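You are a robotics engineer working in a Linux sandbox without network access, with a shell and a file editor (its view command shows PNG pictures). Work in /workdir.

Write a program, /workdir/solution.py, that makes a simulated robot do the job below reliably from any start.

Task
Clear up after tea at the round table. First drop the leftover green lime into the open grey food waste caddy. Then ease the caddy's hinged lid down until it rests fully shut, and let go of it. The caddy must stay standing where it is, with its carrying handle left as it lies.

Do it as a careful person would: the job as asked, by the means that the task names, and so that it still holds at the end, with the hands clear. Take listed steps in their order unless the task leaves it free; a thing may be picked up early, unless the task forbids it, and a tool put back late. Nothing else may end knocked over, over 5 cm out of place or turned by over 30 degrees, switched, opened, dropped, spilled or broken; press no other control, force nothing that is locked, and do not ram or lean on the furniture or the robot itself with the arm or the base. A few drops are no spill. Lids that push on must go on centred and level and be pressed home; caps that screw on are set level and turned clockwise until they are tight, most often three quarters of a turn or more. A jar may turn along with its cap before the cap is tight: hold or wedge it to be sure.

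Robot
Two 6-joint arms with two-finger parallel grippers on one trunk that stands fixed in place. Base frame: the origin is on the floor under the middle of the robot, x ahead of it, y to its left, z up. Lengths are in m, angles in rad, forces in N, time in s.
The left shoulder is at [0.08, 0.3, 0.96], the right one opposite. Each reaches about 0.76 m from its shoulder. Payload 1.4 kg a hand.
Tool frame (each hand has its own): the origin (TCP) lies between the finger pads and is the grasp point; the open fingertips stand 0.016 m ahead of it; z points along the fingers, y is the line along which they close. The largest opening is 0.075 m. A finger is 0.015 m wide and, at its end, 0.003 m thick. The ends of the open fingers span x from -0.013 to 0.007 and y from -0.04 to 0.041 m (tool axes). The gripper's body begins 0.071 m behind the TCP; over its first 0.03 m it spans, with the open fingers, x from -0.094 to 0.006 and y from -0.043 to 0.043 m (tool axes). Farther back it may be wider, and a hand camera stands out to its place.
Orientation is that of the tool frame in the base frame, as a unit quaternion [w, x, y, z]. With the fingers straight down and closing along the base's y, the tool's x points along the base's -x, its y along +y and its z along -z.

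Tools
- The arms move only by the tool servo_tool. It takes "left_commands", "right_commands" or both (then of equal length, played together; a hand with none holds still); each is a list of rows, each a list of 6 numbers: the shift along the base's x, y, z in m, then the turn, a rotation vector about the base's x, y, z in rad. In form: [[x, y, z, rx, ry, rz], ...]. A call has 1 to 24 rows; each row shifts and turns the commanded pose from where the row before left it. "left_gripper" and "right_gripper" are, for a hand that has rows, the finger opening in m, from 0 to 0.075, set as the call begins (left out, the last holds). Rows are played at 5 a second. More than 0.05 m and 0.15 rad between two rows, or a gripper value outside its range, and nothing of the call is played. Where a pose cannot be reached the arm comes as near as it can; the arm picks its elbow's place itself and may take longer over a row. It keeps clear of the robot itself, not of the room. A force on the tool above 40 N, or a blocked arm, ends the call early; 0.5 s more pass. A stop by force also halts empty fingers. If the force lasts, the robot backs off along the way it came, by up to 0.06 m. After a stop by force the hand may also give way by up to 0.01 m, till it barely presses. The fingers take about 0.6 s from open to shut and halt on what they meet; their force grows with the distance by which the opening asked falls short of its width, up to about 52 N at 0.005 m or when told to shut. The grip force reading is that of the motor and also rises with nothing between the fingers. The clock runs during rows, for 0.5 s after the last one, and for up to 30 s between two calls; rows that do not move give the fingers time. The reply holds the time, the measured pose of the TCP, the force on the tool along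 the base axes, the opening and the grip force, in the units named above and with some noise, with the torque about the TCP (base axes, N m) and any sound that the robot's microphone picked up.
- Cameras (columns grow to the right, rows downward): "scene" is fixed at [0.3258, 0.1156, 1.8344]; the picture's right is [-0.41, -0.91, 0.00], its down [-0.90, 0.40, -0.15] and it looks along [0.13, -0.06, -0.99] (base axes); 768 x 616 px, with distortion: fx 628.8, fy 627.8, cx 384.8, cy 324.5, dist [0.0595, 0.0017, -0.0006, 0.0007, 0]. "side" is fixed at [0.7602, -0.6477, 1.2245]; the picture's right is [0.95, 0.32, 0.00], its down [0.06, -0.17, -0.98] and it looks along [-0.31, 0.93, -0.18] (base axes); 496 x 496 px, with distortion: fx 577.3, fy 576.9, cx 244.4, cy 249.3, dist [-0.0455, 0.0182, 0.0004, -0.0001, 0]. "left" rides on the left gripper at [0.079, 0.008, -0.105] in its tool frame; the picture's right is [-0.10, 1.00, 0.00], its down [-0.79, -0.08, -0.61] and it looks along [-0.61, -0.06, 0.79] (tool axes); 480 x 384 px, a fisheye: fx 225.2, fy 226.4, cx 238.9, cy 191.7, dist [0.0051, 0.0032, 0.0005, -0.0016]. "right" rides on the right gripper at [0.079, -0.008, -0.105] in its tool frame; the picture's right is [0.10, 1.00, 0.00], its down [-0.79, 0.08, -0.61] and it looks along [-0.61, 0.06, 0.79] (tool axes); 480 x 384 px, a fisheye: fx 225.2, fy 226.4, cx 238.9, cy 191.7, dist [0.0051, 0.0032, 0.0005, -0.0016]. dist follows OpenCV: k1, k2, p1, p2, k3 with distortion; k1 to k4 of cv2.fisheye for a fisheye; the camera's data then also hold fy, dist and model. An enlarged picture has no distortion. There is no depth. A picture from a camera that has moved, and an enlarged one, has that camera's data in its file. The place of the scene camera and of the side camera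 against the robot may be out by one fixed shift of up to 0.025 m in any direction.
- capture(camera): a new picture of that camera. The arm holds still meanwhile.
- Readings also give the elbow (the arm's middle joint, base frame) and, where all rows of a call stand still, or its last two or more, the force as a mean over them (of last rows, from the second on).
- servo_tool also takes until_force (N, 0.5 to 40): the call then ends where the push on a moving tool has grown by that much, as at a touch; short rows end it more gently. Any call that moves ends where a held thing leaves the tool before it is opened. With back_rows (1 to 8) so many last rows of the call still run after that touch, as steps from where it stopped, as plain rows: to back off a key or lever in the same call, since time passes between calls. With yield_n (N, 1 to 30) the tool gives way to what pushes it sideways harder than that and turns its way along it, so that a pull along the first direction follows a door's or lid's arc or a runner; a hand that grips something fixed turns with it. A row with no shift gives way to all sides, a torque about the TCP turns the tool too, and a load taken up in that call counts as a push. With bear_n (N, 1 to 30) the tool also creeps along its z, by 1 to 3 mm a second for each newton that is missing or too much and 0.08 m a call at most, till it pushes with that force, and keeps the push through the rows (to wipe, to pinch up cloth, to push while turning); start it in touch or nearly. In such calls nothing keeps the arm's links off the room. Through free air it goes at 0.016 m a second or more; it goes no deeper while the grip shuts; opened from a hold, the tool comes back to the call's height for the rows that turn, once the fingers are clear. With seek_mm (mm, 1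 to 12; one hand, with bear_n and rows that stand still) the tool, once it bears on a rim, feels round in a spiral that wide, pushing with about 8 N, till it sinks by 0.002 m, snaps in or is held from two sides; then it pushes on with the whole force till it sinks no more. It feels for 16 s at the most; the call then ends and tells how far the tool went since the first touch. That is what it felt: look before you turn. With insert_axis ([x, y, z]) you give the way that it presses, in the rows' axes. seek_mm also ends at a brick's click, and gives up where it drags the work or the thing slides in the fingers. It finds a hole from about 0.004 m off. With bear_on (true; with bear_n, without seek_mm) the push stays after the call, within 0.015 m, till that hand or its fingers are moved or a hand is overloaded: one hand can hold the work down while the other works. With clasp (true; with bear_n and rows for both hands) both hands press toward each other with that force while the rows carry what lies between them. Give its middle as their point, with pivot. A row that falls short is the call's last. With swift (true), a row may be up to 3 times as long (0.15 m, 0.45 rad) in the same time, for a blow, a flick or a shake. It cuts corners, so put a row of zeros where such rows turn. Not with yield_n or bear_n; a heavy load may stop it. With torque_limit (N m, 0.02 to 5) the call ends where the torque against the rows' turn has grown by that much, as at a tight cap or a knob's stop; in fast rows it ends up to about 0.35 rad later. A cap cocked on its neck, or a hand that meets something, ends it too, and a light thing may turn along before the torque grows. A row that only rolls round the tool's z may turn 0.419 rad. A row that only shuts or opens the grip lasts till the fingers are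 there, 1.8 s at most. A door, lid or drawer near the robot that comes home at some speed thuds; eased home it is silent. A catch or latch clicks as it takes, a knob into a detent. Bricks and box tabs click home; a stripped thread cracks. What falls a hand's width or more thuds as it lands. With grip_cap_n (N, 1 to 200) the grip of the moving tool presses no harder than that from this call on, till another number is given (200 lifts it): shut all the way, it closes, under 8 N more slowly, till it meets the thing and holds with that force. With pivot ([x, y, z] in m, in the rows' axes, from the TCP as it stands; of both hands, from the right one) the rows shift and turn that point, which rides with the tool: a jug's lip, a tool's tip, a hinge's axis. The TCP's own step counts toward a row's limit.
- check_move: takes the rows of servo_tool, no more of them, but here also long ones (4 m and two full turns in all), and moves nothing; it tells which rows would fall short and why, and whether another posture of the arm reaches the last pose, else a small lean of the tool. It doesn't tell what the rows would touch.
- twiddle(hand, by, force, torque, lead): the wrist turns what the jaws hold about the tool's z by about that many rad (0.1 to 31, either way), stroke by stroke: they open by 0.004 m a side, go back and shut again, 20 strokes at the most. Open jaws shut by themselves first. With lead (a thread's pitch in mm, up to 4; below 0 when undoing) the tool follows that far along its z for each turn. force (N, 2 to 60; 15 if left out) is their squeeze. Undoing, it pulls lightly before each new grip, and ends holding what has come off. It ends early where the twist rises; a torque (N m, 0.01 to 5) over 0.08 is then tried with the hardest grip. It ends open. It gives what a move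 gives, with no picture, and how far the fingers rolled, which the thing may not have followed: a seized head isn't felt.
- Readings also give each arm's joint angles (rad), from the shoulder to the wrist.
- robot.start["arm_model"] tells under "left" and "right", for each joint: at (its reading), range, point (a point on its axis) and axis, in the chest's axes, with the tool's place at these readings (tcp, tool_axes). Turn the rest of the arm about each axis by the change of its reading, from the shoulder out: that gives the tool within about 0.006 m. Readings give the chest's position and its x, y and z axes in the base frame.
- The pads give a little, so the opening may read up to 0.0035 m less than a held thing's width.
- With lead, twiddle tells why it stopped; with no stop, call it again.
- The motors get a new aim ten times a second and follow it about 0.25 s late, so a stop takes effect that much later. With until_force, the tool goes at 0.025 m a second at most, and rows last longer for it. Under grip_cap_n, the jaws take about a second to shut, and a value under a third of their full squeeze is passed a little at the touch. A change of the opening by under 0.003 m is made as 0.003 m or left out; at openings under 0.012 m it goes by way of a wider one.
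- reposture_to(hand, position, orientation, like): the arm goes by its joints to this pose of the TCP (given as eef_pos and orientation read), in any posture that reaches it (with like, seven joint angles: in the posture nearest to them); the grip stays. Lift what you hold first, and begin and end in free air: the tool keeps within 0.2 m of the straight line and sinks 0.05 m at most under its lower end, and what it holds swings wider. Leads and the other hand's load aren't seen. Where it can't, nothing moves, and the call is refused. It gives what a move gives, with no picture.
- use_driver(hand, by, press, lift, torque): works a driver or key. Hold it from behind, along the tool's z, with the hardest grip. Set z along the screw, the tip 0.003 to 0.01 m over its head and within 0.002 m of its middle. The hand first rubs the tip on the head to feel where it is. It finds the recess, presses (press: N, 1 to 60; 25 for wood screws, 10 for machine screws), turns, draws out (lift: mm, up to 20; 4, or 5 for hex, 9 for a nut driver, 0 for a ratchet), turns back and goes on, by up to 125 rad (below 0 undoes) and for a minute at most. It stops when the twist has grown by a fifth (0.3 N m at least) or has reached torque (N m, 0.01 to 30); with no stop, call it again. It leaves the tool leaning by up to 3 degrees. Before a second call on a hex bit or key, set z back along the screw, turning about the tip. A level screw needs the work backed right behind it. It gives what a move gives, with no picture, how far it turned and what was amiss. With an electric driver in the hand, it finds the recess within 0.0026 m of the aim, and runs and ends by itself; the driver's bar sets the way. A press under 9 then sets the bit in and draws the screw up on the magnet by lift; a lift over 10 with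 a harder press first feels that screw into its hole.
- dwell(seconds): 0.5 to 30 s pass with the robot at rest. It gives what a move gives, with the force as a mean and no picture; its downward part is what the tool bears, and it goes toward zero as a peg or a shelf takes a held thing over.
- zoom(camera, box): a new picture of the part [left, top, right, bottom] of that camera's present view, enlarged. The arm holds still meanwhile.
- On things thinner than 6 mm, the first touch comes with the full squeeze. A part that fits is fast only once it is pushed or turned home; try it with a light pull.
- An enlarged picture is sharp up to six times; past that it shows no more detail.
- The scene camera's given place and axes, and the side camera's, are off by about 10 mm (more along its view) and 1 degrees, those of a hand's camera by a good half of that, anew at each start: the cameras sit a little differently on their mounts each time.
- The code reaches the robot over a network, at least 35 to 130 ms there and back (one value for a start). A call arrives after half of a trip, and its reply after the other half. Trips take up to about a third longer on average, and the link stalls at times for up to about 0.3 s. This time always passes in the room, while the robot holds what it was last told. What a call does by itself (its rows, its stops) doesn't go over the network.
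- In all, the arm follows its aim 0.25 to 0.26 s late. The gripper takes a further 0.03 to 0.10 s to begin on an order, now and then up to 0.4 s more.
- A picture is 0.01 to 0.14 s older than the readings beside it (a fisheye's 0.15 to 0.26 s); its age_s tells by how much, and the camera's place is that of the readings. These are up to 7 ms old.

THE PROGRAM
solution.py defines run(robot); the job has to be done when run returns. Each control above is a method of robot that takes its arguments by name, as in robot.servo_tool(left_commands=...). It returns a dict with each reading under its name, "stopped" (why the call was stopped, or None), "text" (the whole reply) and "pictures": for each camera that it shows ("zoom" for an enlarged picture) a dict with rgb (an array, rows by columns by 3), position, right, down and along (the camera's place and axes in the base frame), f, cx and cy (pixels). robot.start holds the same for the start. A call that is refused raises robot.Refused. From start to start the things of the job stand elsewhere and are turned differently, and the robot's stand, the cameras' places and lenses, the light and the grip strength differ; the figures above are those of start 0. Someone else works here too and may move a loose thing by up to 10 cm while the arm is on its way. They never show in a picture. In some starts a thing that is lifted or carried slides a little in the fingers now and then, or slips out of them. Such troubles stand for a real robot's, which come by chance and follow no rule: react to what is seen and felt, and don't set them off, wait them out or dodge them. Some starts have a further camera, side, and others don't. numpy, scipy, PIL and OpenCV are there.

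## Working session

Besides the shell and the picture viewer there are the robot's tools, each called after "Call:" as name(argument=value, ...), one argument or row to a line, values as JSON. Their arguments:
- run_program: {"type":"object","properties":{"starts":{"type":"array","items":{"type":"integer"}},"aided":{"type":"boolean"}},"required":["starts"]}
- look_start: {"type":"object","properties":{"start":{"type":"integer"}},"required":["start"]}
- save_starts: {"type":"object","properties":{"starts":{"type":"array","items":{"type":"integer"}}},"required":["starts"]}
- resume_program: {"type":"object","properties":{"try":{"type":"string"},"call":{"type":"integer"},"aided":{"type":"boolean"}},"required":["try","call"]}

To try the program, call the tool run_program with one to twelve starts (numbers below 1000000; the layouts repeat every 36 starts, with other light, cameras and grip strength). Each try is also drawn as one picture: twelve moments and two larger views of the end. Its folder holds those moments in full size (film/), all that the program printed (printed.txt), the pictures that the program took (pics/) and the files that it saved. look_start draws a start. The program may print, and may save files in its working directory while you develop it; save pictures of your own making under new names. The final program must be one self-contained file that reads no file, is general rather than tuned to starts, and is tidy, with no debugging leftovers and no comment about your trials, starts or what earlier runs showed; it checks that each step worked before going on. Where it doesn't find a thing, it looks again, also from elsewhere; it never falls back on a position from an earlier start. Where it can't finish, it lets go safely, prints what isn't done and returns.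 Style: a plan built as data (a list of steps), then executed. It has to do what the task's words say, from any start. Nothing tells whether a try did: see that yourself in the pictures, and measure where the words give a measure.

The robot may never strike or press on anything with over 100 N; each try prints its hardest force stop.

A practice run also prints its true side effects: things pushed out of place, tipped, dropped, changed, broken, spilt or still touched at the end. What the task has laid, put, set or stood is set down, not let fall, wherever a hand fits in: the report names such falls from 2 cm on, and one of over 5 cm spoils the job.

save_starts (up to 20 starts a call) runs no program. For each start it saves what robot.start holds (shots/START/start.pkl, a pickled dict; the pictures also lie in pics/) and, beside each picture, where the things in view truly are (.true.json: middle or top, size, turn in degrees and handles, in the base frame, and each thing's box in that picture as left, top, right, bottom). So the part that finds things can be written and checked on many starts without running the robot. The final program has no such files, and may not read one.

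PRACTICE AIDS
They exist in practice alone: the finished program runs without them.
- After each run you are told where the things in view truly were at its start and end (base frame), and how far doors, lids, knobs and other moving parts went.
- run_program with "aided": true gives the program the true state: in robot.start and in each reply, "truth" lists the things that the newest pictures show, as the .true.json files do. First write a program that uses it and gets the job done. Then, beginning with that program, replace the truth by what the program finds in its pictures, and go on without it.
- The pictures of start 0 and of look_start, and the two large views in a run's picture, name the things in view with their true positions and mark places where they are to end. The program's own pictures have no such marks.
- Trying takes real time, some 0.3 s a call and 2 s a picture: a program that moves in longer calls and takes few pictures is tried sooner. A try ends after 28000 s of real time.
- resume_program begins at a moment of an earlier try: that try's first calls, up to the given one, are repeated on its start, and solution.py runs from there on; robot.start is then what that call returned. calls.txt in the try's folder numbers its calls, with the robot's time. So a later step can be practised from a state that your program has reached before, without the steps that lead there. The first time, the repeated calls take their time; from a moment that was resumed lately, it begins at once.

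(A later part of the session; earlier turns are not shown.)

```bash
cd /workdir && sed -n 290,560p src/30_vision.py
```

```text
        match = np.mean(weights * np.exp(-0.5 * misses ** 2))
    return x, told, match


def likely_starts(view, x, doubt, outline, free, count):
    """Estimates, drawn within the doubt, that lay the outline best on the picture's edges."""
    if len(outline(view, x)[1]) < 25:
        return []
    pixels, normals, slopes = linearise(view, x, outline, free)
    direction = np.round(np.arctan2(normals[:, 1], normals[:, 0]) / (np.pi / 8)).astype(int) % 8
    root, random = np.linalg.cholesky(doubt), np.random.default_rng(0)
    slopes = (slopes @ root).reshape(-1, len(free))
    blur_of_draw = np.sqrt((slopes ** 2).sum(1).mean())
    draws = random.normal(size=(4000, len(free))) * 1.2
    groups = np.arange(len(draws))
    for blur in (4.0, 2.5, 1.5, 1.0):
        moved = np.round(pixels + (draws @ slopes.T).reshape(len(draws), -1, 2)).astype(int)
        moved = np.clip(moved, 0, np.array(view.rgb.shape[1::-1]) - 1)
        scores = view.edge_map(blur)[direction, moved[..., 1], moved[..., 0]].mean(1)
        order = np.argsort(-scores + 0.001 * (draws ** 2).sum(1))
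        best = order[np.sort(np.unique(groups[order], return_index=True)[1])][:4 * count]
        kept, groups = draws[best], np.repeat(np.arange(len(best)), 100)
        draws = kept[groups] + random.normal(size=(len(groups), len(free))) * min(0.7, 0.7 * blur / blur_of_draw)
    return [x + np.eye(SIZE)[free].T @ root @ draw for draw in kept[:count]]


class Estimate:
    """The vector x and its covariance, refined picture by picture."""

    def __init__(self):
        self.x, sigma = np.zeros(SIZE), np.zeros(SIZE)
        self.x[:2], self.x[TABLE], self.x[LID] = WORK_MIDDLE, TABLE_Z, LID_OPEN
        sigma[CADDY], sigma[TABLE], sigma[LID], sigma[LIME] = 1.0, 0.003, 0.8 * DEG, 1.0
        for name, index in MOUNT.items():
            sigma[index[:3]] = 0.0045 if name in HANDS else [0.013, 0.013, 0.022]
            sigma[index[3:]] = (0.45 if name in HANDS else 0.7) * DEG
        for index in SLACK.values():
            sigma[index] = np.array([0.9, 0.9, 1.1, 1.7, 1.7, 2.3]) * DEG
        self.cov = np.diag(sigma ** 2)

    def loosen(self, index, sigma):
        self.cov[index, index] += np.square(sigma)

    def arm_moved(self, hand, change):
        """A joint's reading is off by another amount in each posture."""
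        anew = np.array([0.2, 0.2, 0.2, 0.3, 0.3, 0.3]) * DEG * min(1, 10 * np.abs(change).max())
        self.loosen(SLACK[hand], np.hypot(anew, 0.014 * change))

    def assume(self, index, value, sigma):
        self.x[index] = value
        self.cov[index, :] = self.cov[:, index] = 0
        self.loosen(index, sigma)

    def doubt(self, view, outline):
        free = free_for(view, outline)
        return self.cov[np.ix_(free, free)]

    def best_fit(self, view, outline, start=None, shares=(1.0, 0.3, 0.1)):
        """The best match of an outline, searched within these shares of the doubt, without changing the estimate."""
        free, doubt = free_for(view, outline), self.doubt(view, outline)
        stiffness = np.linalg.inv(doubt)

        def merit(fit):
            change = (fit[0] - self.x)[free]
            return fit[2] - 0.003 * change @ stiffness @ change
        best = self.x if start is None else start
        for share in shares:
            starts = [best] + likely_starts(view, best, share * doubt, outline, free, 5)
            best = max((snap(view, x, self.x, stiffness, outline, free, (4, 3, 2)) for x in starts), key=merit)[0]
        return snap(view, best, self.x, stiffness, outline, free, (3, 2, 2))

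    def absorb(self, view, outline, least, start=None):
        """Take in what a picture shows of an outline, if it matches at least that well. From a start, it isn't searched."""
        free, doubt = free_for(view, outline), self.doubt(view, outline)
        x, told, match = self.best_fit(view, outline) if start is None else self.best_fit(view, outline, start, ())
        if match >= least:
            gain = self.cov[:, free] @ np.linalg.inv(doubt)
            self.x = self.x + gain @ (x - self.x)[free]
            cov = self.cov - gain @ (doubt - np.linalg.inv(np.linalg.inv(doubt) + told)) @ gain.T
            self.cov = (cov + cov.T) / 2
        return match >= least

    def observe(self, predict, value, sigma):
        """Take in a measurement, given how it follows from the vector."""
        expected = predict(self.x)
        slopes = np.array([predict(y) - expected for y in self.x + 1e-6 * np.eye(SIZE)]).T / 1e-6
        gain = self.cov @ slopes.T @ np.linalg.inv(slopes @ self.cov @ slopes.T + np.diag(np.square(sigma)))
        self.x = self.x + gain @ (value - expected)
        cov = self.cov - gain @ slopes @ self.cov
        self.cov = (cov + cov.T) / 2

    def knows_caddy(self):
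        return bool(self.cov[2, 2] < 0.5)

    def spot_caddy(self, view, lids=None, anywhere=True):
        """Search a picture from above for the caddy, with its lid as it was or at one of these angles."""
        known, poses = self.knows_caddy(), rim_candidates(view, self.x) if anywhere else []
        poses = [pose for pose in poses if not known or np.cos(pose[2] - self.x[2]) > 0.5]
        trial, fits = copy.deepcopy(self), []
        for lid in lids or [self.x[LID]]:
            for pose in poses + [self.x[CADDY]] * known:
                trial.assume([*CADDY, LID], [*pose, lid], [0.007, 0.007, 0.05, 1.5 * DEG])
                x, _, match = trial.best_fit(view, caddy_outline, shares=[1.0])
                fits.append((x, match, len(caddy_outline(view, x)[1])))
        best, _, edges = max(fits, key=lambda fit: (fit[1] - 0.35) * fit[2])
        trial = copy.deepcopy(self)
        if abs(best[LID] - self.x[LID]) > 5 * DEG:
            trial.assume(LID, best[LID], 2 * DEG)
        if known and caddy_shift(self.x, best) < 0.01:
            trial.loosen(CADDY, [0.002, 0.002, 0.01])
            trial.x[2] += 2 * np.pi * np.round((best[2] - trial.x[2]) / (2 * np.pi))
        else:
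            trial.assume(CADDY, best[CADDY], [0.1, 0.1, 0.5])
        fewest, least = (55, 0.48) if known else (140, 0.53)
        found = edges >= fewest and trial.absorb(view, caddy_outline, least, best)
        if found:
            self.x, self.cov = trial.x, trial.cov
        return found

    def check_caddy(self, view, least=0.42):
        """Take in the caddy's outline from a hand's picture. A weak match is first searched more widely."""
        self.loosen(CADDY, [0.001, 0.001, 0.004])
        if self.absorb(view, caddy_outline, GOOD_MATCH):
            return True
        wide = copy.deepcopy(self)
        wide.loosen(SLACK[view.name], 1.2 * DEG)
        if wide.absorb(view, caddy_outline, GOOD_MATCH + 0.05):
            self.x, self.cov = wide.x, wide.cov
            return True
        return least < GOOD_MATCH and self.absorb(view, caddy_outline, least)

    def check_fingers(self, view, hand):
        """Take in where the overhead camera shows a hand's fingers, if enough of them is in sight."""
        outline, wide = FingerOutline(hand), copy.deepcopy(self)
        wide.loosen(SLACK[hand], 1.0 * DEG)
        best, _, match = wide.best_fit(view, outline)
        if match < 0.7 or len(outline(view, best)[1]) < 45:
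            return False
        self.loosen(SLACK[hand], 0.3 * (best - self.x)[SLACK[hand]])
        return self.absorb(view, outline, 0.65, best)

    def spot_lime(self, view, unmoved=False):
        """Search a picture for a green ball of the lime's size at the table's height.

        Where the lime is known not to have moved since it was last seen, it corrects the hand's place.
        """
        eye = view.pose(self.x)[0]
        for pixel, radius, filled in green_balls(view, self.x):
            ray = view.rays(self.x, pixel)
            far = (self.x[TABLE] + LIME_Z - eye[2]) / min(ray[2], -0.01)
            place, size = eye + far * ray, radius * far / LIME_RADIUS
            on_table = np.linalg.norm(place[:2] - WORK_MIDDLE) < WORK_RADIUS
            inside = beyond_rim(to_caddy(self.x, place)) < -0.02
            if on_table and 1.25 > size > (0.4 if inside else 0.78) and (inside or filled > 0.55):
                error, apart = radius * (0.05 if filled > 0.78 else 0.2), np.linalg.norm(place - self.x[LIME])
                if unmoved and apart < 0.08:
                    self.loosen(LIME, 0.002)
                    self.loosen(SLACK[view.name], 0.4 * apart)
                else:
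                    self.assume(LIME, place, 0.1)
                self.observe(lambda y: np.array([*view.project(y, y[LIME]), y[LIME[2]] - y[TABLE],
                                                 LIME_RADIUS / np.linalg.norm(y[LIME] - view.pose(y)[0])]),
                             [*pixel, LIME_Z, radius], [error * view.lens["f"]] * 2 + [0.002, 1.2 * error])
                return True
        return False


def hand_mount(reply, hand):
    """Where a hand's camera is said to sit, in its tool's frame."""
    place, axes = forward(hand, read_joints(reply, hand))
    lens = reply["pictures"][hand]
    return (lens["position"] - place) @ axes, axes.T @ lens_axes(lens)


class TopView:
    """The edges that an overhead picture shows, laid on a level grid at some height."""

    CELL, BORDER = 0.003, 60

    def __init__(self, view, x, height):
        self.grid = np.stack(np.meshgrid(np.arange(0.1, 1.0, self.CELL), np.arange(-0.55, 0.55, self.CELL),
                                         [height], indexing="ij"), -1)[:, :, 0]
        pixels = view.project(x, self.grid)
        steps = unit(np.array([np.gradient(pixels, axis=i) for i in (0, 1)]))
        self.rgb, tensor, self.maps = view.sample(view.rgb, pixels), view.sample(view.tensor, pixels), []
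        for angle in np.arange(12) * np.pi / 12:
            strength = edge_strength(tensor, unit(np.cos(angle) * steps[0] + np.sin(angle) * steps[1]))
            self.maps.append(np.pad(cv2.GaussianBlur(np.float32(strength / (strength + 0.04)), (0, 0), 1.3),
                                    self.BORDER))

    def score(self, rings):
        """How well closed lines of points match, with their origin at each place of the grid."""
        edges = [(point, end - start) for ring in rings for start, end in zip(ring, np.roll(ring, -1, 0))
                 for point in spread(start, end, 0.014)]
        total = np.zeros(self.grid.shape[:2], np.float32)
        for point, along in edges:
            i, j = self.BORDER + np.round(point[:2] / self.CELL).astype(int)
            across = int(round(np.arctan2(along[1], along[0]) / (np.pi / 12) + 6)) % 12
            total += self.maps[across][i:i + total.shape[0], j:j + total.shape[1]]
        return total / len(edges)


def rim_candidates(view, x, count=4):
    """Poses of the caddy, both ways round, at which an overhead picture shows something like its rim."""
    top, yaws, found = TopView(view, x, x[TABLE] + RIM_Z), np.arange(0, np.pi, 5 * DEG), []
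    scores = np.array([top.score([rim_ring(inset, 0) @ about(2, -yaw) for inset in (0.0, RIM_WIDTH)]) for yaw in yaws])
    for _ in range(count):
        k, i, j = np.unravel_index(scores.argmax(), scores.shape)
        scores[(k + np.arange(-4, 5)) % len(yaws), max(i - 6, 0):i + 7, max(j - 6, 0):j + 7] = 0
        found += [[*top.grid[i, j, :2], yaws[k] + flip] for flip in (0, -np.pi)]
    return found


def find_cups(view, x):
    """The places of the pale round rims that an overhead picture shows at a teacup's height."""
    top, found = TopView(view, x, x[TABLE] + CUP_HEIGHT), []
    scores = top.score([about(2, np.arange(24) * np.pi / 12)[:, :, 0] * CUP_RADIUS])
    red, green, _ = np.moveaxis(cv2.blur(top.rgb, (15, 15)), 2, 0)
    scores *= (green > 0.7 * red) & (green > 80)
    for _ in range(4):
        i, j = np.unravel_index(scores.argmax(), scores.shape)
        if scores[i, j] > 0.43 and beyond_rim(to_caddy(x, top.grid[i, j])) > 0.02:
            found.append(top.grid[i, j, :2])
        scores[max(i - 20, 0):i + 21, max(j - 20, 0):j + 21] = 0
    return found


def green_balls(view, x):
    """Round lime-green patches: each one's pixel, its angular radius, and how much of a disc it fills.

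    The loosest rule for the colour comes first; the stricter ones part the lime from a tinted shadow.
    """
    red, green, blue = np.moveaxis(view.rgb, 2, 0)
    purity = (2 * green - red - blue) / (green + 8)
    lit = (2 * green - red - blue > 30) & (green > 0.93 * red) & (blue < 0.66 * green)
    found = []
    for mask in [lit | (purity > 0.55), purity > 0.7, purity > 0.85, purity > 1.0]:
        balls = [enclosing_ball(view, x, contour) for contour, patch, border in patches(mask)
                 if np.median(purity[patch]) > max(0.7, np.median(purity[border]) + 0.45)]
        found += sorted((ball for ball in balls if ball[2] > 0.35), key=lambda ball: -ball[2])
    return found


def patches(mask):
    """Each of a mask's larger patches: its contour, its pixels, and those of a border round it."""
    mask = cv2.morphologyEx(np.uint8(binary_fill_holes(mask)), cv2.MORPH_OPEN,
                            cv2.getStructuringElement(cv2.MORPH_ELLIPSE, (5, 5)))
    for contour in cv2.findContours(mask, cv2.RETR_EXTERNAL, cv2.CHAIN_APPROX_NONE)[0]:
        patch = cv2.drawContours(np.zeros_like(mask), [contour], 0, 1, -1)
        if 60 <= patch.sum() < mask.size / 4:
            border = cv2.dilate(patch, np.ones((11, 11))) > cv2.dilate(patch, np.ones((5, 5)))
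            yield contour[:, 0].astype(float), patch > 0, border


def enclosing_ball(view, x, contour):
    rays = view.rays(x, contour)
    sight = unit(rays.mean(0))
    across = np.linalg.svd(sight[None])[2][1:]
    flat = np.float32(1000 * rays @ across.T)
    middle, outer = cv2.minEnclosingCircle(flat)
    filled = min(cv2.contourArea(cv2.convexHull(flat)), 1.25 * cv2.contourArea(flat)) / (np.pi * outer ** 2)
    pixel = view.project(x, view.pose(x)[0] + sight + np.array(middle) @ across / 1000)
    return pixel, outer / 1000 * max(filled, 0.85) ** 0.5, filled
```

```bash
cd /workdir && cat src/40_plan.py
```

```text
# ---------------------------------------------------------------- planning

AMPLE_ROOM, AMPLE_GAP, LEAST_LEEWAY = 0.25, 0.035, 0.15
UNSEEN_RADIUS, UNSEEN_HEIGHT = 0.3, 0.39
STAND_OFF = 0.085
PINCH_JAWS, PINCH_DEPTH, PINCH_PULL = 0.064, -0.018, 0.11
LID_JAWS, LID_DEPTH, LID_LOW = 0.034, 0.011, 14 * DEG
ANY_TURN = np.array([[80, 195], [-75, 75], [-110, 110]]) * DEG


def wrist_axes(hand, place, turns):
    """Tool axes from a pitch, a swivel and a roll, counted from the arm's way out to the place."""
    out = place - shoulder_axis(hand)
    return (about(2, np.arctan2(out[..., 1], out[..., 0])) @ about(1, turns[..., 0])
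            @ about(0, turns[..., 1]) @ about(2, turns[..., 2]))


def grasp_pose(hand, x, grasp, back=0.0, pull=0.0):
    """The tool round the lime, drawn back from it, or pulled toward its shoulder. grasp: three turns and a depth."""
    axes, depth = wrist_axes(hand, x[LIME], grasp), grasp[..., 3]
    place = x[LIME] + (0.004 + 0.3 * depth)[..., None] * axes[..., 0] + (depth - back)[..., None] * axes[..., 2]
    return place + np.multiply.outer(pull, unit((shoulder_axis(hand) - x[LIME]) * (1 - UP))), axes


def drop_pose(hand, x, drop):
    """The tool over the caddy's mouth. drop: three turns and a place in the caddy's frame."""
    place = to_world(x, drop[..., 3:])
    return place, wrist_axes(hand, place, drop)


def lid_pose(x, hold, angle, back=0.0):
    """The jaws round the edge of the lid at this angle, or drawn back from it.

    hold: which side of the lid, how far round its front corner, which way up the hand is, and the
    hand's swivel, tilt and roll against the lid, first with the lid open and then with it low.
    """
    side, corner = np.sign(hold[..., 0]), np.maximum(hold[..., 1], 0) * np.pi / 2
    reach = RIM_CORNER - LID_DEPTH
    point = np.stack([side * (RIM_HALF[0] - RIM_CORNER + reach * np.cos(corner)),
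                      RIM_CORNER - RIM_HALF[1] - reach * np.sin(corner) - 0.04 * np.minimum(hold[..., 1], 0),
                      np.full(side.shape, HINGE[2] + LID_THICK / 2)], -1)
    share = np.clip((LID_OPEN - np.asarray(angle)) / (LID_OPEN - LID_LOW), 0, 1)[..., None]
    swivel, tilt, roll = np.moveaxis(hold[..., 3:6] + share * (hold[..., 6:9] - hold[..., 3:6]), -1, 0)
    axes = (about(2, x[2]) @ about(0, -angle) @ about(2, np.arctan2(np.sin(corner), -side * np.cos(corner)) + swivel)
            @ about(1, np.pi / 2 + tilt) @ about(2, np.sign(hold[..., 2]) * np.pi / 2 + roll))
    return to_world(x, swing(point, angle)) - np.asarray(back)[..., None] * axes[..., 2], axes


def lid_arc(hand, x, hold, q, angles):
    """As lid_pose, going on from these joint angles at the first lid angle.

    A finger that slides under the lid drags the caddy along, so it keeps its place unless that is too far in or out.
    """
    place, (places, axes) = forward(hand, q)[0], lid_pose(x, hold, angles)
    lid_axes = about(2, x[2]) @ about(0, -angles)
    off = (place - places[0]) @ lid_axes[0] * (1 - UP)
    outward = beyond_rim(swing(to_caddy(x, place), -angles[0])) + LID_DEPTH
    share = 1 / max(1, outward / 0.012, -outward / 0.003)
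    return places[1:] + lid_axes[1:] @ (share * off), axes[1:]


def jaw_angle(hand, x, q):
    """The angle of a lid that would lie midway between the jaws."""
    local = to_caddy(x, forward(hand, q)[0]) - HINGE
    return np.arctan2(local[2], -local[1]) - 2 * DEG


def press_pose(hand, x, press, above=0.0):
    """The shut fingertips on the lid, or above it. press: three turns and a place on the lid."""
    spot = np.concatenate([press[..., 3:], np.full_like(press[..., :1], HINGE[2] + LID_THICK + 0.004)], -1)
    spot = to_world(x, swing(spot, LID_ON_CATCH))
    axes = wrist_axes(hand, spot, press)
    return spot - axes @ FINGERTIP + np.asarray(above)[..., None] * UP, axes


def lookout_pose(hand, x, lookout):
    """The tool with its camera at a place. lookout: three turns and that place in the caddy's frame."""
    eye = to_world(x, lookout[..., 3:])
    axes = wrist_axes(hand, eye, lookout)
    return eye - axes @ CAMERA, axes


def search(rate, bounds):
    """The best parameters within the bounds by rounds of random draws, after their merit.

    rate gives each draw's leeway and cost. The merit is -inf where too little leeway is left.
    """
    low, high = np.array(bounds).T
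    random = np.random.default_rng(0)
    draws = random.uniform(low, high, (600 * len(low), len(low)))
    for width in (0.12, 0.07, 0.04, 0.02, 0.0):
        leeway, cost = rate(draws)
        best = np.argsort(cost - leeway)[:15]
        near = draws[best].repeat(20, 0) + random.normal(size=(300, len(low))) * width * (high - low)
        draws = np.vstack([draws[best], np.clip(near, low, high)])
    return (leeway - cost)[best[0]] if leeway[best[0]] > LEAST_LEEWAY else -np.inf, draws[0]


class Planner:
    """Finds poses and routes for one arm that keep clear of the things as they were last seen."""

    def __init__(self, hand, start, estimate, cups, other_arm, lime_lies):
        self.hand, self.start, self.cups, self.lime_lies = hand, start, cups, lime_lies
        self.x, self.knows_caddy = estimate.x, estimate.knows_caddy()
        centres, radii = other_arm
        keep = (radii > 0.018) | (np.arange(len(radii)) % 6 == 0)
        self.other_arm = centres[keep], radii[keep] + 0.015

    def gaps(self, q, opening, lid=None, load=False):
        """For each thing, the gap between it and each of the arm's balls."""
        centres, radii = arm_balls(self.hand, q, opening, load)
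        local = to_caddy(self.x, centres)
        arm = (cdist(centres.reshape(-1, 3), self.other_arm[0]) - self.other_arm[1]).min(1).reshape(local.shape[:-1])
        things = {"table": local[..., 2], "body": body_distance(local, hollow=True), "handle": handle_distance(local),
                  "lid": lid_distance(local, np.asarray(self.x[LID] if lid is None else lid)[..., None]),
                  "arm": arm, "plate": slab_distance(centres[..., 0] - PLATE_FRONT, centres[..., 2], 0, PLATE_TOP),
                  "trunk": centres[..., 0] - 0.13 + (radii > 0.04), "room": 0.56 - np.abs(centres[..., 1])}
        for number, cup in enumerate(self.cups):
            sideways = np.linalg.norm(centres[..., :2] - cup, axis=-1) - CUP_RADIUS - 0.012
            things[number] = slab_distance(sideways, local[..., 2], 0, CUP_HEIGHT)
        if not self.knows_caddy:
            sideways = np.linalg.norm(local[..., :2], axis=-1) - UNSEEN_RADIUS
            things["unseen"] = slab_distance(sideways, local[..., 2], 0, UNSEEN_HEIGHT)
        if self.lime_lies:
            things["lime"] = np.linalg.norm(centres - self.x[LIME], axis=-1) - LIME_RADIUS
        return {name: distance - radii for name, distance in things.items()}

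    def clearance(self, q, opening, lid=None, load=False, close=None):
        """The least gap. close names the things that the fingers may come nearer to, and how near."""
        gaps = self.gaps(q, opening, lid, load)
        for name, near in (close or {}).items():
            gaps[name][..., :FINGERS] = AMPLE_GAP + 6 * (gaps[name][..., :FINGERS] - near)
        return np.min([gap.min(-1) for gap in gaps.values()], 0)

    def rate(self, poses, cost, opening, **options):
        """For runs of poses: their leeway, and their cost with that of the way there.

        The leeway is 1 where joints and gaps have ample room all along, and 0 where they have none.
        """
        q, room = inverse(self.hand, *poses)
        jump = np.abs(np.diff(q, axis=1, prepend=q[:, :1])).max(2)
        room = np.minimum(np.minimum(room, 1.1 - jump).min(1) / AMPLE_ROOM, 1)
        leeway, hopeful = room - 10, np.argsort(-room, kind="stable")[:600]
        gap = self.clearance(q[hopeful], opening, **options).min(1) / AMPLE_GAP
        leeway[hopeful] = np.minimum(room[hopeful], gap)
        return leeway, cost + 0.2 * np.linalg.norm((q[:, 0] - self.start) * LEVER, axis=1)

    def grasp(self):
        def rate(draws):
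            poses = grasp_pose(self.hand, self.x, draws[:, None], np.array([STAND_OFF, 0.03, 0.0]))
            axes = poses[1][:, 0]
            cost = (0.6 * np.abs(axes[:, 2, 1]) + 0.1 * (1 + axes[:, 2, 2]) + 0.03 * np.abs(draws[:, 1:3]).sum(1)
                    - 15 * draws[:, 3])
            return self.rate(poses, cost, FULLY_OPEN, close={"table": 0.006, "lime": 0.0})
        return search(rate, [*ANY_TURN, [-0.006, 0.008]])

    def pinch(self):
        """As grasp, for a lime at the end of the arm's reach: the hand lies on its side, low over the table."""
        backs, pulls = STAND_OFF * np.array([1, 0, 0, 0, 1]), PINCH_PULL * np.array([0, 0, 0.5, 1, 1])

        def rate(draws):
            return self.rate(grasp_pose(self.hand, self.x, draws[:, None], backs, pulls), -20 * draws[:, 3],
                             2 * LIME_RADIUS, close={"table": 0.0, "lime": -0.005})
        merit, pinch = search(rate, [*np.array([[127, 130], [-20, 20], [-110, 110]]) * DEG, [-0.05, PINCH_DEPTH]])
        return merit, np.append(pinch[:3], PINCH_DEPTH)

    def fetch(self):
        """As grasp, with a merit that also counts the way from there to the caddy's mouth."""
        merit, grasp = self.grasp()
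        if np.isinf(merit):
            return merit, grasp
        laden = copy.copy(self)
        laden.start = inverse(self.hand, *grasp_pose(self.hand, self.x, grasp, STAND_OFF))[0]
        laden.lime_lies = False
        drop_merit, drop = laden.drop()
        try:
            way = laden.route(drop_pose(self.hand, self.x, drop), 2 * LIME_RADIUS, load=True)
        except Failed:
            return -np.inf, grasp
        return merit + 0.3 * drop_merit - 0.5 * self.toil(way), grasp

    def drop(self):
        def rate(draws):
            poses = drop_pose(self.hand, self.x, draws[:, None])
            cost = 1.5 * (draws[:, 5] - 0.16) + 4 * np.linalg.norm(draws[:, 3:5], axis=1) + poses[1][:, 0, 2, 1] ** 2
            return self.rate(poses, cost, FULLY_OPEN, load=True)
        return search(rate, [*ANY_TURN, [-0.04, 0.04], [-0.035, 0.025], [0.16, 0.3]])

    def hold(self):
        angles = np.append([self.x[LID]] * 2, np.array([90, 70, 50, 30, 18, 10, 10]) * DEG)
        backs = np.array([STAND_OFF, 0, 0, 0, 0, 0, 0, 0, 0.05])

        def rate(draws):
            cost = draws[:, 3:] ** 2 @ [0.15, 0.3, 0.3, 0.15, 0.8, 2.0] - 0.2 * np.minimum(draws[:, 1], 0)
            return self.rate(lid_pose(self.x, draws[:, None], angles, backs), cost, LID_JAWS,
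                             lid=angles, close={"lid": 0.004, "body": 0.002})
        turns = np.array([[-50, 50], [-30, 30], [-30, 30], [-50, 50], [-5, 30], [-15, 15]]) * DEG
        return search(rate, [[-1, 1], [-1, 1], [-1, 1], *turns])

    def press(self):
        def rate(draws):
            poses = press_pose(self.hand, self.x, draws[:, None], np.array([0.04, 0.0]))
            cost = 0.5 * (1 + poses[1][:, 0, 2, 2]) + 2 * np.abs(draws[:, 3]) + 4 * (draws[:, 4] + 0.058)
            return self.rate(poses, cost, 0.0, lid=LID_ON_CATCH, close={"lid": -0.001, "body": 0.0, "handle": 0.0})
        return search(rate, [*ANY_TURN, [-0.055, 0.055], [-0.058, -0.02]])

    def lookout(self, eye, target):
        def rate(draws):
            poses = lookout_pose(self.hand, self.x, draws[:, None])
            sight = unit(to_world(self.x, target) - to_world(self.x, draws[:, 3:]))
            off_middle = np.einsum("ni,nij->nj", sight, poses[1][:, 0]) - [-0.2, 0, 1]
            return self.rate(poses, off_middle ** 2 @ [3, 0.7, 1], FULLY_OPEN)
        return search(rate, [*ANY_TURN, *(np.array(eye)[:, None] + [[-0.04, 0.04], [-0.04, 0.04], [-0.1, 0.1]])])

    def lid_on_finger(self, q, opening):
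        """The angle at which the lid rests on the lower finger."""
        angles = jaw_angle(self.hand, self.x, q) - np.linspace(0, 10, 41) * DEG
        free = self.gaps(np.tile(q, (len(angles), 1)), opening, angles)["lid"].min(1) > 0
        return max(angles[np.cumprod(free).sum() - 1] if free[0] else angles[10], LID_ON_CATCH)

    def toil(self, path):
        """How long a way is, and how high it leads."""
        length = np.linalg.norm(np.diff(path, axis=0) * LEVER, axis=1).sum()
        return length + 2 * (forward(self.hand, path)[0][:, 2].max() - self.x[TABLE] - RIM_Z)

    def route(self, pose, opening, load=False):
        """Joint angles on the way to a pose, with a wide berth except where its two ends have none."""
        goal = inverse(self.hand, *pose)[0]
        ends, random = np.array([self.start, goal]), np.random.default_rng(0)
        at_ends = self.clearance(ends, opening, load=load)

        def advance(start, end):
            """The last clear joint angles on the straight way, and whether those are its end."""
            q = np.linspace(start, end, 2 + int(np.linalg.norm((end - start) * LEVER) / 0.01))
            berth = np.minimum((at_ends + 0.1 * cdist(q * LEVER, ends * LEVER)).min(1), AMPLE_GAP) - 0.004
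            clear = np.cumprod(self.clearance(q, opening, load=load) >= berth).sum()
            return q[max(clear - 1, 0)], clear == len(q)

        def grow(tree, aim):
            """Lengthen the tree's nearest branch toward the aim."""
            branch = tree[np.argmin(cdist([branch[-1] * LEVER for branch in tree], [aim * LEVER]))]
            q, arrived = advance(branch[-1], aim)
            tree.append(branch + [q if arrived else 0.2 * branch[-1] + 0.8 * q])
            return arrived

        def shortened(path):
            for _ in range(120):
                at = np.sort(random.uniform(0, len(path) - 1, 2))
                (i, j), (a, b) = at.astype(int), [path[int(t)] + t % 1 * (path[int(t) + 1] - path[int(t)]) for t in at]
                if i < j and advance(a, b)[1]:
                    path = path[:i + 1] + [a, b] + path[j + 1:]

        if advance(*ends)[1]:
            return ends
        trees, found = [[[self.start]], [[goal]]], []
        for attempt in range(3000):
            side = attempt % 2
            aim = ends[side] + random.uniform() * (ends[1 - side] - ends[side]) + random.normal(size=6) * 0.55
            grow(trees[side], np.clip(aim, EASY_LOW, EASY_HIGH))
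            if grow(trees[1 - side], trees[side][-1][-1]):
                found.append(shortened(trees[0][-1] + trees[1][-1][-2::-1]))
                trees = [[[self.start]], [[goal]]]
                if len(found) == 4 or attempt > 600:
                    break
        if not found:
            raise Failed(f"the {self.hand} arm has no clear way")
        return min(found, key=self.toil)
```

```bash
cd /workdir && cat src/50_job.py src/60_steps.py
```

```text
# ---------------------------------------------------------------- looking and moving

GRIP_FORCE, LIME_WIDTHS = 25, (0.034, 0.064)
REST_SHIFT = np.array([-0.04, 0.05, 0.0])
PRESS_FORCES = (5, 7, 9, 12, 15, 19, 24)
# Places for a hand's camera and what it looks at, in the caddy's frame.
HIGH_LOOKOUTS = [([-0.24, y, 0.54], [0, 0, 0.15]) for y in (0.25, -0.25)]
LIME_LOOKOUTS = [([0, -0.01, 0.36], [0, 0, 0])] + [
    ([0.25 * x, 0.28 * y, 0.3], [0.2 * x, 0.2 * y, 0]) for x, y in [(-1, 0), (0, 1), (1, 0), (0, -1)]]


def tool_rows(hand, joints):
    """The tool's shifts and turns from each set of joint angles to the next."""
    places, axes = forward(hand, joints)
    return np.hstack([np.diff(places, axis=0), turn_between(axes[:-1], axes[1:])])


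def row_sizes(rows, step):
    return np.maximum(np.linalg.norm(rows[:, :3], axis=1), np.linalg.norm(rows[:, 3:], axis=1) / 3.6) / step


class Job:
    """The robot, and what is known so far."""

    def __init__(self, robot):
        self.robot, self.reading, self.estimate = robot, robot.start, Estimate()
        self.last_look = {hand: read_joints(robot.start, hand) for hand in HANDS}
        self.rest, self.mounts, self.cups = {}, {}, []
        for hand, side in HANDS.items():
            place, axes = forward(hand, read_joints(robot.start, hand))
            self.rest[hand] = inverse(hand, place + REST_SHIFT * [1, side, 1], axes)[0]
        self.lime_lies = self.carrying = self.lid_in_hand = self.clicked = False
        self.mishaps = dict.fromkeys(HANDS, 0)
        self.drag = {hand: np.zeros(6) for hand in HANDS}
        self.hand = self.grasp = self.hold = None

    @property
    def x(self):
        return self.estimate.x

    def call(self, control, **arguments):
        reply = control(**arguments)
        self.reading = {**self.reading, **reply}
        self.clicked = self.clicked or "click" in str(reply.get("heard"))
        return self.reading

    def joints(self, hand):
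        return read_joints(self.reading, hand) + self.x[SLACK[hand]]

    def opening(self, hand):
        return self.reading[hand + "_opening"]

    def holds_lime(self):
        return LIME_WIDTHS[0] < self.opening(self.hand) < LIME_WIDTHS[1]

    def look(self, camera):
        self.call(self.robot.dwell, seconds=0.5)
        reply = self.call(self.robot.capture, camera=camera)
        for hand in HANDS:
            self.estimate.arm_moved(hand, read_joints(reply, hand) - self.last_look[hand])
            self.last_look[hand] = read_joints(reply, hand)
        if camera in HANDS:
            self.mounts.setdefault(camera, hand_mount(reply, camera))
        return View(camera, reply, self.mounts.get(camera))

    def measure(self, hand, lids=None):
        """Measure a hand against the caddy, from above and with its own camera, and tell whether either worked."""
        above = self.look("scene")
        self.estimate.spot_caddy(above, lids, anywhere=False)
        fingers_seen = self.estimate.check_fingers(above, hand)
        return self.estimate.check_caddy(self.look(hand)) or fingers_seen

    def tie_in(self, view):
        """Correct a hand's place by what the overhead camera shows: its fingers, and a lime that it sees too."""
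        above = self.look("scene")
        self.estimate.check_fingers(above, view.name)
        if self.estimate.spot_lime(above):
            self.estimate.spot_lime(view, unmoved=True)

    def caddy_stayed(self):
        """Search for the caddy anew from above, and tell whether it still stands about where it did."""
        before = self.x.copy()
        self.estimate.spot_caddy(self.look("scene"))
        return caddy_shift(before, self.x) < 0.015

    def look_around(self, spot, lookouts):
        """Look from above, then with a hand's camera from each lookout, until spot finds its thing."""
        if spot(self.look("scene")):
            return True
        for eye, target in lookouts:
            try:
                hand, lookout = self.choose(lambda planner: planner.lookout(eye, np.array(target)))
                self.take_over(hand)
                self.travel(hand, lookout_pose(hand, self.x, lookout))
            except Failed:
                continue
            if spot(self.look(hand)) or spot(self.look("scene")):
                return True
        return False

    def planner(self, hand, other_at_rest=False):
        other = next(name for name in HANDS if name != hand)
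        q = self.rest[other] + self.x[SLACK[other]] if other_at_rest else self.joints(other)
        return Planner(hand, self.joints(hand), self.estimate, self.cups, arm_balls(other, q, FULLY_OPEN), self.lime_lies)

    def plans(self, plan):
        """The merit and the parameters of doing something, for each hand that can."""
        plans = {hand: plan(self.planner(hand, other_at_rest=True)) for hand in HANDS}
        return {hand: plans[hand] for hand in HANDS if np.isfinite(plans[hand][0])}

    def choose(self, plan):
        """The hand that does something best, and its parameters. The one in use is preferred, till it fails."""
        plans = self.plans(plan)
        if not plans:
            raise Failed("neither hand gets there without touching something")
        hand = max(plans, key=lambda name: plans[name][0] + 0.2 * (name == self.hand) - 0.15 * self.mishaps[name])
        return hand, plans[hand][1]

    def take_over(self, hand):
        """Make this the hand in use; the other one goes back to rest."""
        if self.hand not in (None, hand):
            self.travel(self.hand, forward(self.hand, self.rest[self.hand] + self.x[SLACK[self.hand]]))
        self.hand = hand

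    def send(self, hand, rows):
        """Play rows, end at rest, and see that nothing stopped the arm and that it has kept its load."""
        rows = np.vstack([rows, np.zeros(6)])
        for call in np.array_split(rows, (len(rows) + 23) // 24):
            self.call(self.robot.servo_tool, **{hand + "_commands": call.tolist()})
            if self.carrying and not self.holds_lime():
                raise Failed("the lime has slipped out")
            if self.reading["stopped"]:
                raise Failed(self.reading["stopped"])

    def play(self, hand, path, step):
        """Shift the commanded pose as along these joint angles, leading each joint by its friction."""
        fine = np.vstack([np.linspace(start, end, 30) for start, end in zip(path, path[1:])])
        work = np.cumsum(row_sizes(tool_rows(hand, fine), step) + 1e-9)
        marks = np.cumsum([0, 0.5] + [1] * int(work[-1]) + [0.5])
        joints = np.column_stack([np.interp(marks / marks[-1] * work[-1], np.append(0, work), q) for q in fine.T])
        drags = [self.drag[hand]]
        for change in np.diff(joints, axis=0):
            drags.append(np.clip(drags[-1] + 2 * change, -FRICTION, FRICTION))
        self.drag[hand], rows = drags[-1], tool_rows(hand, joints + drags)
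        parts = np.ceil(row_sizes(rows, 0.041) + 1e-9).astype(int)
        self.send(hand, (rows / parts[:, None]).repeat(parts, 0))

    def push_down(self, hand, force):
        """With the fingertips in touch, load the soft joints until they press with this force, and unload them."""
        q = read_joints(self.reading, hand)
        places, axes = forward(hand, q + 1e-4 * np.vstack([np.zeros(6), np.eye(6)]))
        heights = (places + axes @ FINGERTIP)[:, 2]
        give = (heights[0] - heights[1:]) / 1e-4 / STIFFNESS
        self.send(hand, tool_rows(hand, q + np.outer(np.interp(range(24), [0, 12, 15, 23], [0, force, force, 0]), give)))

    def miss(self, hand, joints):
        """How far the tool is from its pose at these read joint angles; a turn counts as a shift."""
        row = tool_rows(hand, np.array([read_joints(self.reading, hand), joints]))[0]
        return max(np.linalg.norm(row[:3]), 0.1 * np.linalg.norm(row[3:]))

    def move(self, hand, joints, step=0.035, within=0.02):
        """Go through these true joint angles, then correct until the tool is about that near the last."""
        path = np.atleast_2d(joints) - self.x[SLACK[hand]]
        self.play(hand, [read_joints(self.reading, hand), *path], step)
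        for most in (0.05, 0.025, 0.025):
            if not within < self.miss(hand, path[-1]) < most:
                break
            now = read_joints(self.reading, hand)
            self.play(hand, [now, now + 0.8 * (path[-1] - now)], step)
        if self.miss(hand, path[-1]) > within + 0.01:
            raise Failed(f"the {hand} arm did not get where it was sent")

    def follow(self, hand, poses, step=0.012, within=0.02):
        self.move(hand, inverse(hand, *poses)[0], step, within)

    def travel(self, hand, pose, within=0.02):
        self.move(hand, self.planner(hand).route(pose, self.opening(hand), self.carrying)[1:], within=within)

    def draw_back(self, hand, distance, rise=0.0, step=0.012):
        place, axes = forward(hand, self.joints(hand))
        self.follow(hand, (np.linspace(place, place - distance * axes[:, 2] + rise * UP, 4)[1:], axes), step)

    def set_jaws(self, hand, opening, rows=4):
        if abs(opening - self.opening(hand)) > 0.002:
            self.call(self.robot.servo_tool, grip_cap_n=GRIP_FORCE,
                      **{hand + "_commands": [[0.0] * 6] * rows, hand + "_gripper": opening})


# ---------------------------------------------------------------- the steps

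def make_room(job):
    """Draw both hands back and outward, out of the way of the lid and of the overhead camera."""
    for hand in HANDS:
        job.move(hand, job.rest[hand] + job.x[SLACK[hand]])


def find_caddy(job):
    """Find the caddy and the cups, and tie the hands' cameras in."""
    views = [job.look(hand) for hand in HANDS]
    for view in views:
        job.estimate.absorb(view, FingerOutline(view.name), 0.45)
    if not job.look_around(job.estimate.spot_caddy, HIGH_LOOKOUTS):
        raise Failed("the caddy is not in sight")
    for view in views:
        job.tie_in(view)
    for view in views:
        job.estimate.check_caddy(view, least=GOOD_MATCH)


def lime_is_inside(job):
    return beyond_rim(to_caddy(job.x, job.x[LIME])) < -0.02


def find_lime(job):
    job.lime_lies = job.look_around(job.estimate.spot_lime, LIME_LOOKOUTS)
    if not job.lime_lies:
        raise Failed("the lime is not in sight")


def lime_stayed(job):
    """Measure the lime with the hand's camera, and tell whether it still lies about where it did."""
    before, view = job.x[LIME], job.look(job.hand)
    job.tie_in(view)
    job.estimate.check_caddy(view)
    return job.estimate.spot_lime(view) and np.linalg.norm(job.x[LIME] - before) < 0.025


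def approach_lime(job, hand, jaws):
    """Bring the open fingers to just short of the lime, measuring it on the way."""
    job.take_over(hand)
    job.travel(hand, grasp_pose(hand, job.x, job.grasp, STAND_OFF))
    job.set_jaws(hand, jaws)
    if not lime_stayed(job) or not job.caddy_stayed():
        raise Failed("things are no longer where they were")
    job.follow(hand, grasp_pose(hand, job.x, job.grasp, np.array([STAND_OFF - 0.01, 0.04])), within=0.004)
    if not lime_stayed(job):
        raise Failed("the lime is no longer where it was")
    gaps = job.planner(hand).gaps(inverse(hand, *grasp_pose(hand, job.x, job.grasp))[0], jaws)
    if min(gap.min() for name, gap in gaps.items() if name not in ("table", "lime")) < -0.002:
        raise Failed("the hand has no room round the lime")


def grip_lime(job):
    job.set_jaws(job.hand, 0.0, rows=7)
    if not job.holds_lime():
        job.set_jaws(job.hand, FULLY_OPEN)
        raise Failed("the fingers missed the lime")
    job.carrying, job.lime_lies = True, False


def survey_table(job):
    if not job.carrying:
        job.caddy_stayed()
        job.cups = find_cups(job.look("scene"), job.x)
        find_lime(job)


def draw_lime_near(job):
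    """Where only the fingertips get to the lime, draw it over the table to where the hand can take it."""
    if job.carrying or lime_is_inside(job) or job.plans(Planner.grasp):
        return
    hand, job.grasp = job.choose(Planner.pinch)
    approach_lime(job, hand, PINCH_JAWS)
    backs = np.linspace(0.035, 0.0, 36)
    places, axes = grasp_pose(hand, job.x, job.grasp, backs)
    joints, room = inverse(hand, places + 0.01 * UP, axes)
    last = np.count_nonzero(room > 0.04) - 1
    if last < 0 or backs[last] > 0.01:
        raise Failed("the lime lies out of reach")
    job.move(hand, joints[:last + 1], step=0.006, within=0.005)
    job.follow(hand, (places[last] - 0.012 * UP, axes), step=0.005, within=0.05)
    grip_lime(job)
    places, axes = grasp_pose(hand, job.x, job.grasp, pull=np.linspace(0.02, PINCH_PULL, 5))
    job.follow(hand, (places + 0.008 * UP, axes))
    job.carrying = False
    job.set_jaws(hand, PINCH_JAWS)
    job.draw_back(hand, STAND_OFF)
    find_lime(job)


def pick_up_lime(job):
    if job.carrying or lime_is_inside(job):
        return
    hand, job.grasp = job.choose(Planner.fetch)
    approach_lime(job, hand, FULLY_OPEN)
    job.follow(hand, grasp_pose(hand, job.x, job.grasp, np.array([0.035, 0.0])), step=0.008, within=0.004)
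    grip_lime(job)
    job.draw_back(hand, STAND_OFF, step=0.02)


def drop_lime(job):
    if not job.carrying:
        return
    merit, drop = job.planner(job.hand).drop()
    if np.isinf(merit):
        raise Failed("the hand cannot get over the caddy")
    job.travel(job.hand, drop_pose(job.hand, job.x, drop), within=0.01)
    if not job.caddy_stayed():
        raise Failed("the caddy is no longer where it was")
    job.carrying = False
    job.set_jaws(job.hand, FULLY_OPEN, rows=7)


def check_lime(job):
    find_lime(job)
    if not lime_is_inside(job):
        raise Failed("the lime lies outside the caddy")
    job.lime_lies = False


def lid_is_down(job):
    """Look from above whether the lid stands open or lies on the caddy."""
    if not job.look_around(lambda view: job.estimate.spot_caddy(view, [LID_OPEN, LID_ON_CATCH]), HIGH_LOOKOUTS):
        raise Failed("the caddy is not in sight")
    return job.x[LID] < LID_LOW


def take_lid(job):
    """Put the jaws loosely round the edge of the open lid."""
    if job.hold is not None and lid_is_down(job):
        return
    hand, job.hold = job.choose(Planner.hold)
    job.take_over(hand)
    job.travel(hand, lid_pose(job.x, job.hold, job.x[LID], STAND_OFF))
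    job.set_jaws(hand, FULLY_OPEN)
    if not job.caddy_stayed():
        raise Failed("the caddy is no longer where it was")
    seen = job.measure(hand)
    job.follow(hand, lid_pose(job.x, job.hold, job.x[LID], np.array([STAND_OFF - 0.01, 0.045])), within=0.004)
    if not job.measure(hand) and not seen:
        raise Failed("the cameras do not show the hand at the lid")
    job.follow(hand, lid_pose(job.x, job.hold, job.x[LID], np.array([0.04, 0.0])), within=0.004)
    job.measure(hand)
    job.follow(hand, lid_pose(job.x, job.hold, job.x[LID]), within=0.003)
    job.set_jaws(hand, LID_JAWS)
    job.lid_in_hand = True


def lid_came_along(job):
    """Measure the hand with the lid taken to lie on its lower finger, and tell whether it does."""
    hand, q = job.hand, read_joints(job.reading, job.hand)

    def below_jaws(x):
        return np.array([jaw_angle(hand, x, q + x[SLACK[hand]]) - x[LID]])
    job.estimate.assume(LID, job.planner(hand).lid_on_finger(job.joints(hand), LID_JAWS), 10 * DEG)
    job.estimate.observe(below_jaws, below_jaws(job.x), [0.8 * DEG])
    job.measure(hand, [job.x[LID], LID_OPEN])
    return job.x[LID] < 90 * DEG


def ease_lid(job):
    """Tip the lid over, carry it down on the lower finger, and slide that out just above the rim."""
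    if not job.lid_in_hand:
        return
    hand, angle = job.hand, job.x[LID]
    for goal, step in [(60 * DEG, 0.008), (30 * DEG, 0.012), (LID_LOW, 0.008)]:
        job.follow(hand, lid_arc(hand, job.x, job.hold, job.joints(hand), np.linspace(angle, goal, 7)), step)
        angle = goal
        if not lid_came_along(job):
            raise Failed("the jaws have missed the lid")
    joints = inverse(hand, *lid_arc(hand, job.x, job.hold, job.joints(hand), np.linspace(angle, LID_ON_CATCH, 40)))[0]
    above_rim = job.planner(hand).gaps(joints, LID_JAWS)["body"].min(1) > 0.003
    job.move(hand, joints[:max(1, np.cumprod(above_rim).sum())], step=0.004, within=0.004)
    job.estimate.assume(LID, LID_ON_CATCH, 1.5 * DEG)
    job.lid_in_hand = False
    job.draw_back(hand, 0.05, rise=0.006, step=0.007)
    if not lid_is_down(job):
        raise Failed("the lid has stayed open")


def press_lid(job):
    """Press on the lid's front with shut fingers, harder and harder, until its catch clicks."""
    if job.clicked:
        return
    hand, press = job.choose(Planner.press)
    job.take_over(hand)
    job.set_jaws(hand, 0.0)
    job.travel(hand, press_pose(hand, job.x, press, 0.04))
    job.measure(hand)
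    job.follow(hand, press_pose(hand, job.x, press, np.array([0.035, 0.0])), step=0.008)
    for force in PRESS_FORCES:
        job.push_down(hand, force)
        if job.clicked:
            break
    job.draw_back(hand, 0.0, rise=0.05)
    if not job.clicked:
        raise Failed("the lid's catch did not click")
    job.estimate.assume(LID, 0.0, 1.5 * DEG)


def clear_hands(job):
    job.take_over(None)
    shut = lid_is_down(job)
    job.take_over(None)
    if not shut:
        raise Failed("the lid does not look shut")


def let_go(job, for_good):
    """Free the hand after a step has failed.

    It keeps a lime that it holds, or at the very end puts it back. A lid that could fall is stood open again.
    """
    hand = job.hand
    if hand is None:
        return
    job.mishaps[hand] += 1
    job.carrying = job.carrying and job.holds_lime()
    if job.carrying and not for_good:
        return
    if job.carrying:
        job.travel(hand, grasp_pose(hand, job.x, job.grasp, STAND_OFF))
        job.follow(hand, grasp_pose(hand, job.x, job.grasp, np.array([0.04, 0.0])), step=0.008)
        job.carrying = False
        job.set_jaws(hand, FULLY_OPEN)
    if job.lid_in_hand:
        job.lid_in_hand, angle = False, jaw_angle(hand, job.x, job.joints(hand))
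        job.estimate.assume(LID, LID_OPEN if angle > LID_LOW else LID_ON_CATCH, 2 * DEG)
        if angle > LID_LOW:
            job.follow(hand, lid_pose(job.x, job.hold, np.linspace(angle, LID_OPEN, 12)))
    place, axes = forward(hand, job.joints(hand))
    joints = inverse(hand, place - np.array([[0.0], [0.05]]) * axes[:, 2], axes)[0]
    here, back = job.planner(hand).clearance(joints, job.opening(hand))
    if here < min(back, AMPLE_GAP):
        job.draw_back(hand, 0.05)
    if for_good:
        job.take_over(None)


# Each step: its name, what does it, and the step from which to begin again where it fails.
PLAN = [
    ("make room", make_room, make_room),
    ("find the caddy", find_caddy, find_caddy),
    ("find the lime and the cups", survey_table, survey_table),
    ("bring the lime within reach", draw_lime_near, survey_table),
    ("pick up the lime", pick_up_lime, survey_table),
    ("drop the lime into the caddy", drop_lime, survey_table),
    ("see that the lime is in the caddy", check_lime, survey_table),
    ("take the lid by its edge", take_lid, take_lid),
    ("ease the lid down", ease_lid, take_lid),
    ("press the lid home", press_lid, take_lid),
    ("take the hands clear", clear_hands, clear_hands),
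]
MOST_TRIES = 6


def run(robot):
    job, steps = Job(robot), [step for _, step, _ in PLAN]
    at, failures = 0, [0] * len(PLAN)
    for _ in range(MOST_TRIES * len(PLAN) ** 2):
        name, step, again_from = PLAN[at]
        try:
            step(job)
            at += 1
        except (Failed, robot.Refused) as trouble:
            print(f"Could not {name}: {trouble}.")
            failures[at] += 1
            try:
                let_go(job, for_good=failures[at] == MOST_TRIES)
            except (Failed, robot.Refused) as trouble:
                print(f"Could not get the hand clear: {trouble}.")
            if failures[at] == MOST_TRIES:
                break
            at = steps.index(again_from)
        if at == len(PLAN):
            print("The lime is in the caddy, and the lid is shut.")
            return
    print("Not done: " + "; ".join(name for name, _, _ in PLAN[at:]) + ".")
```

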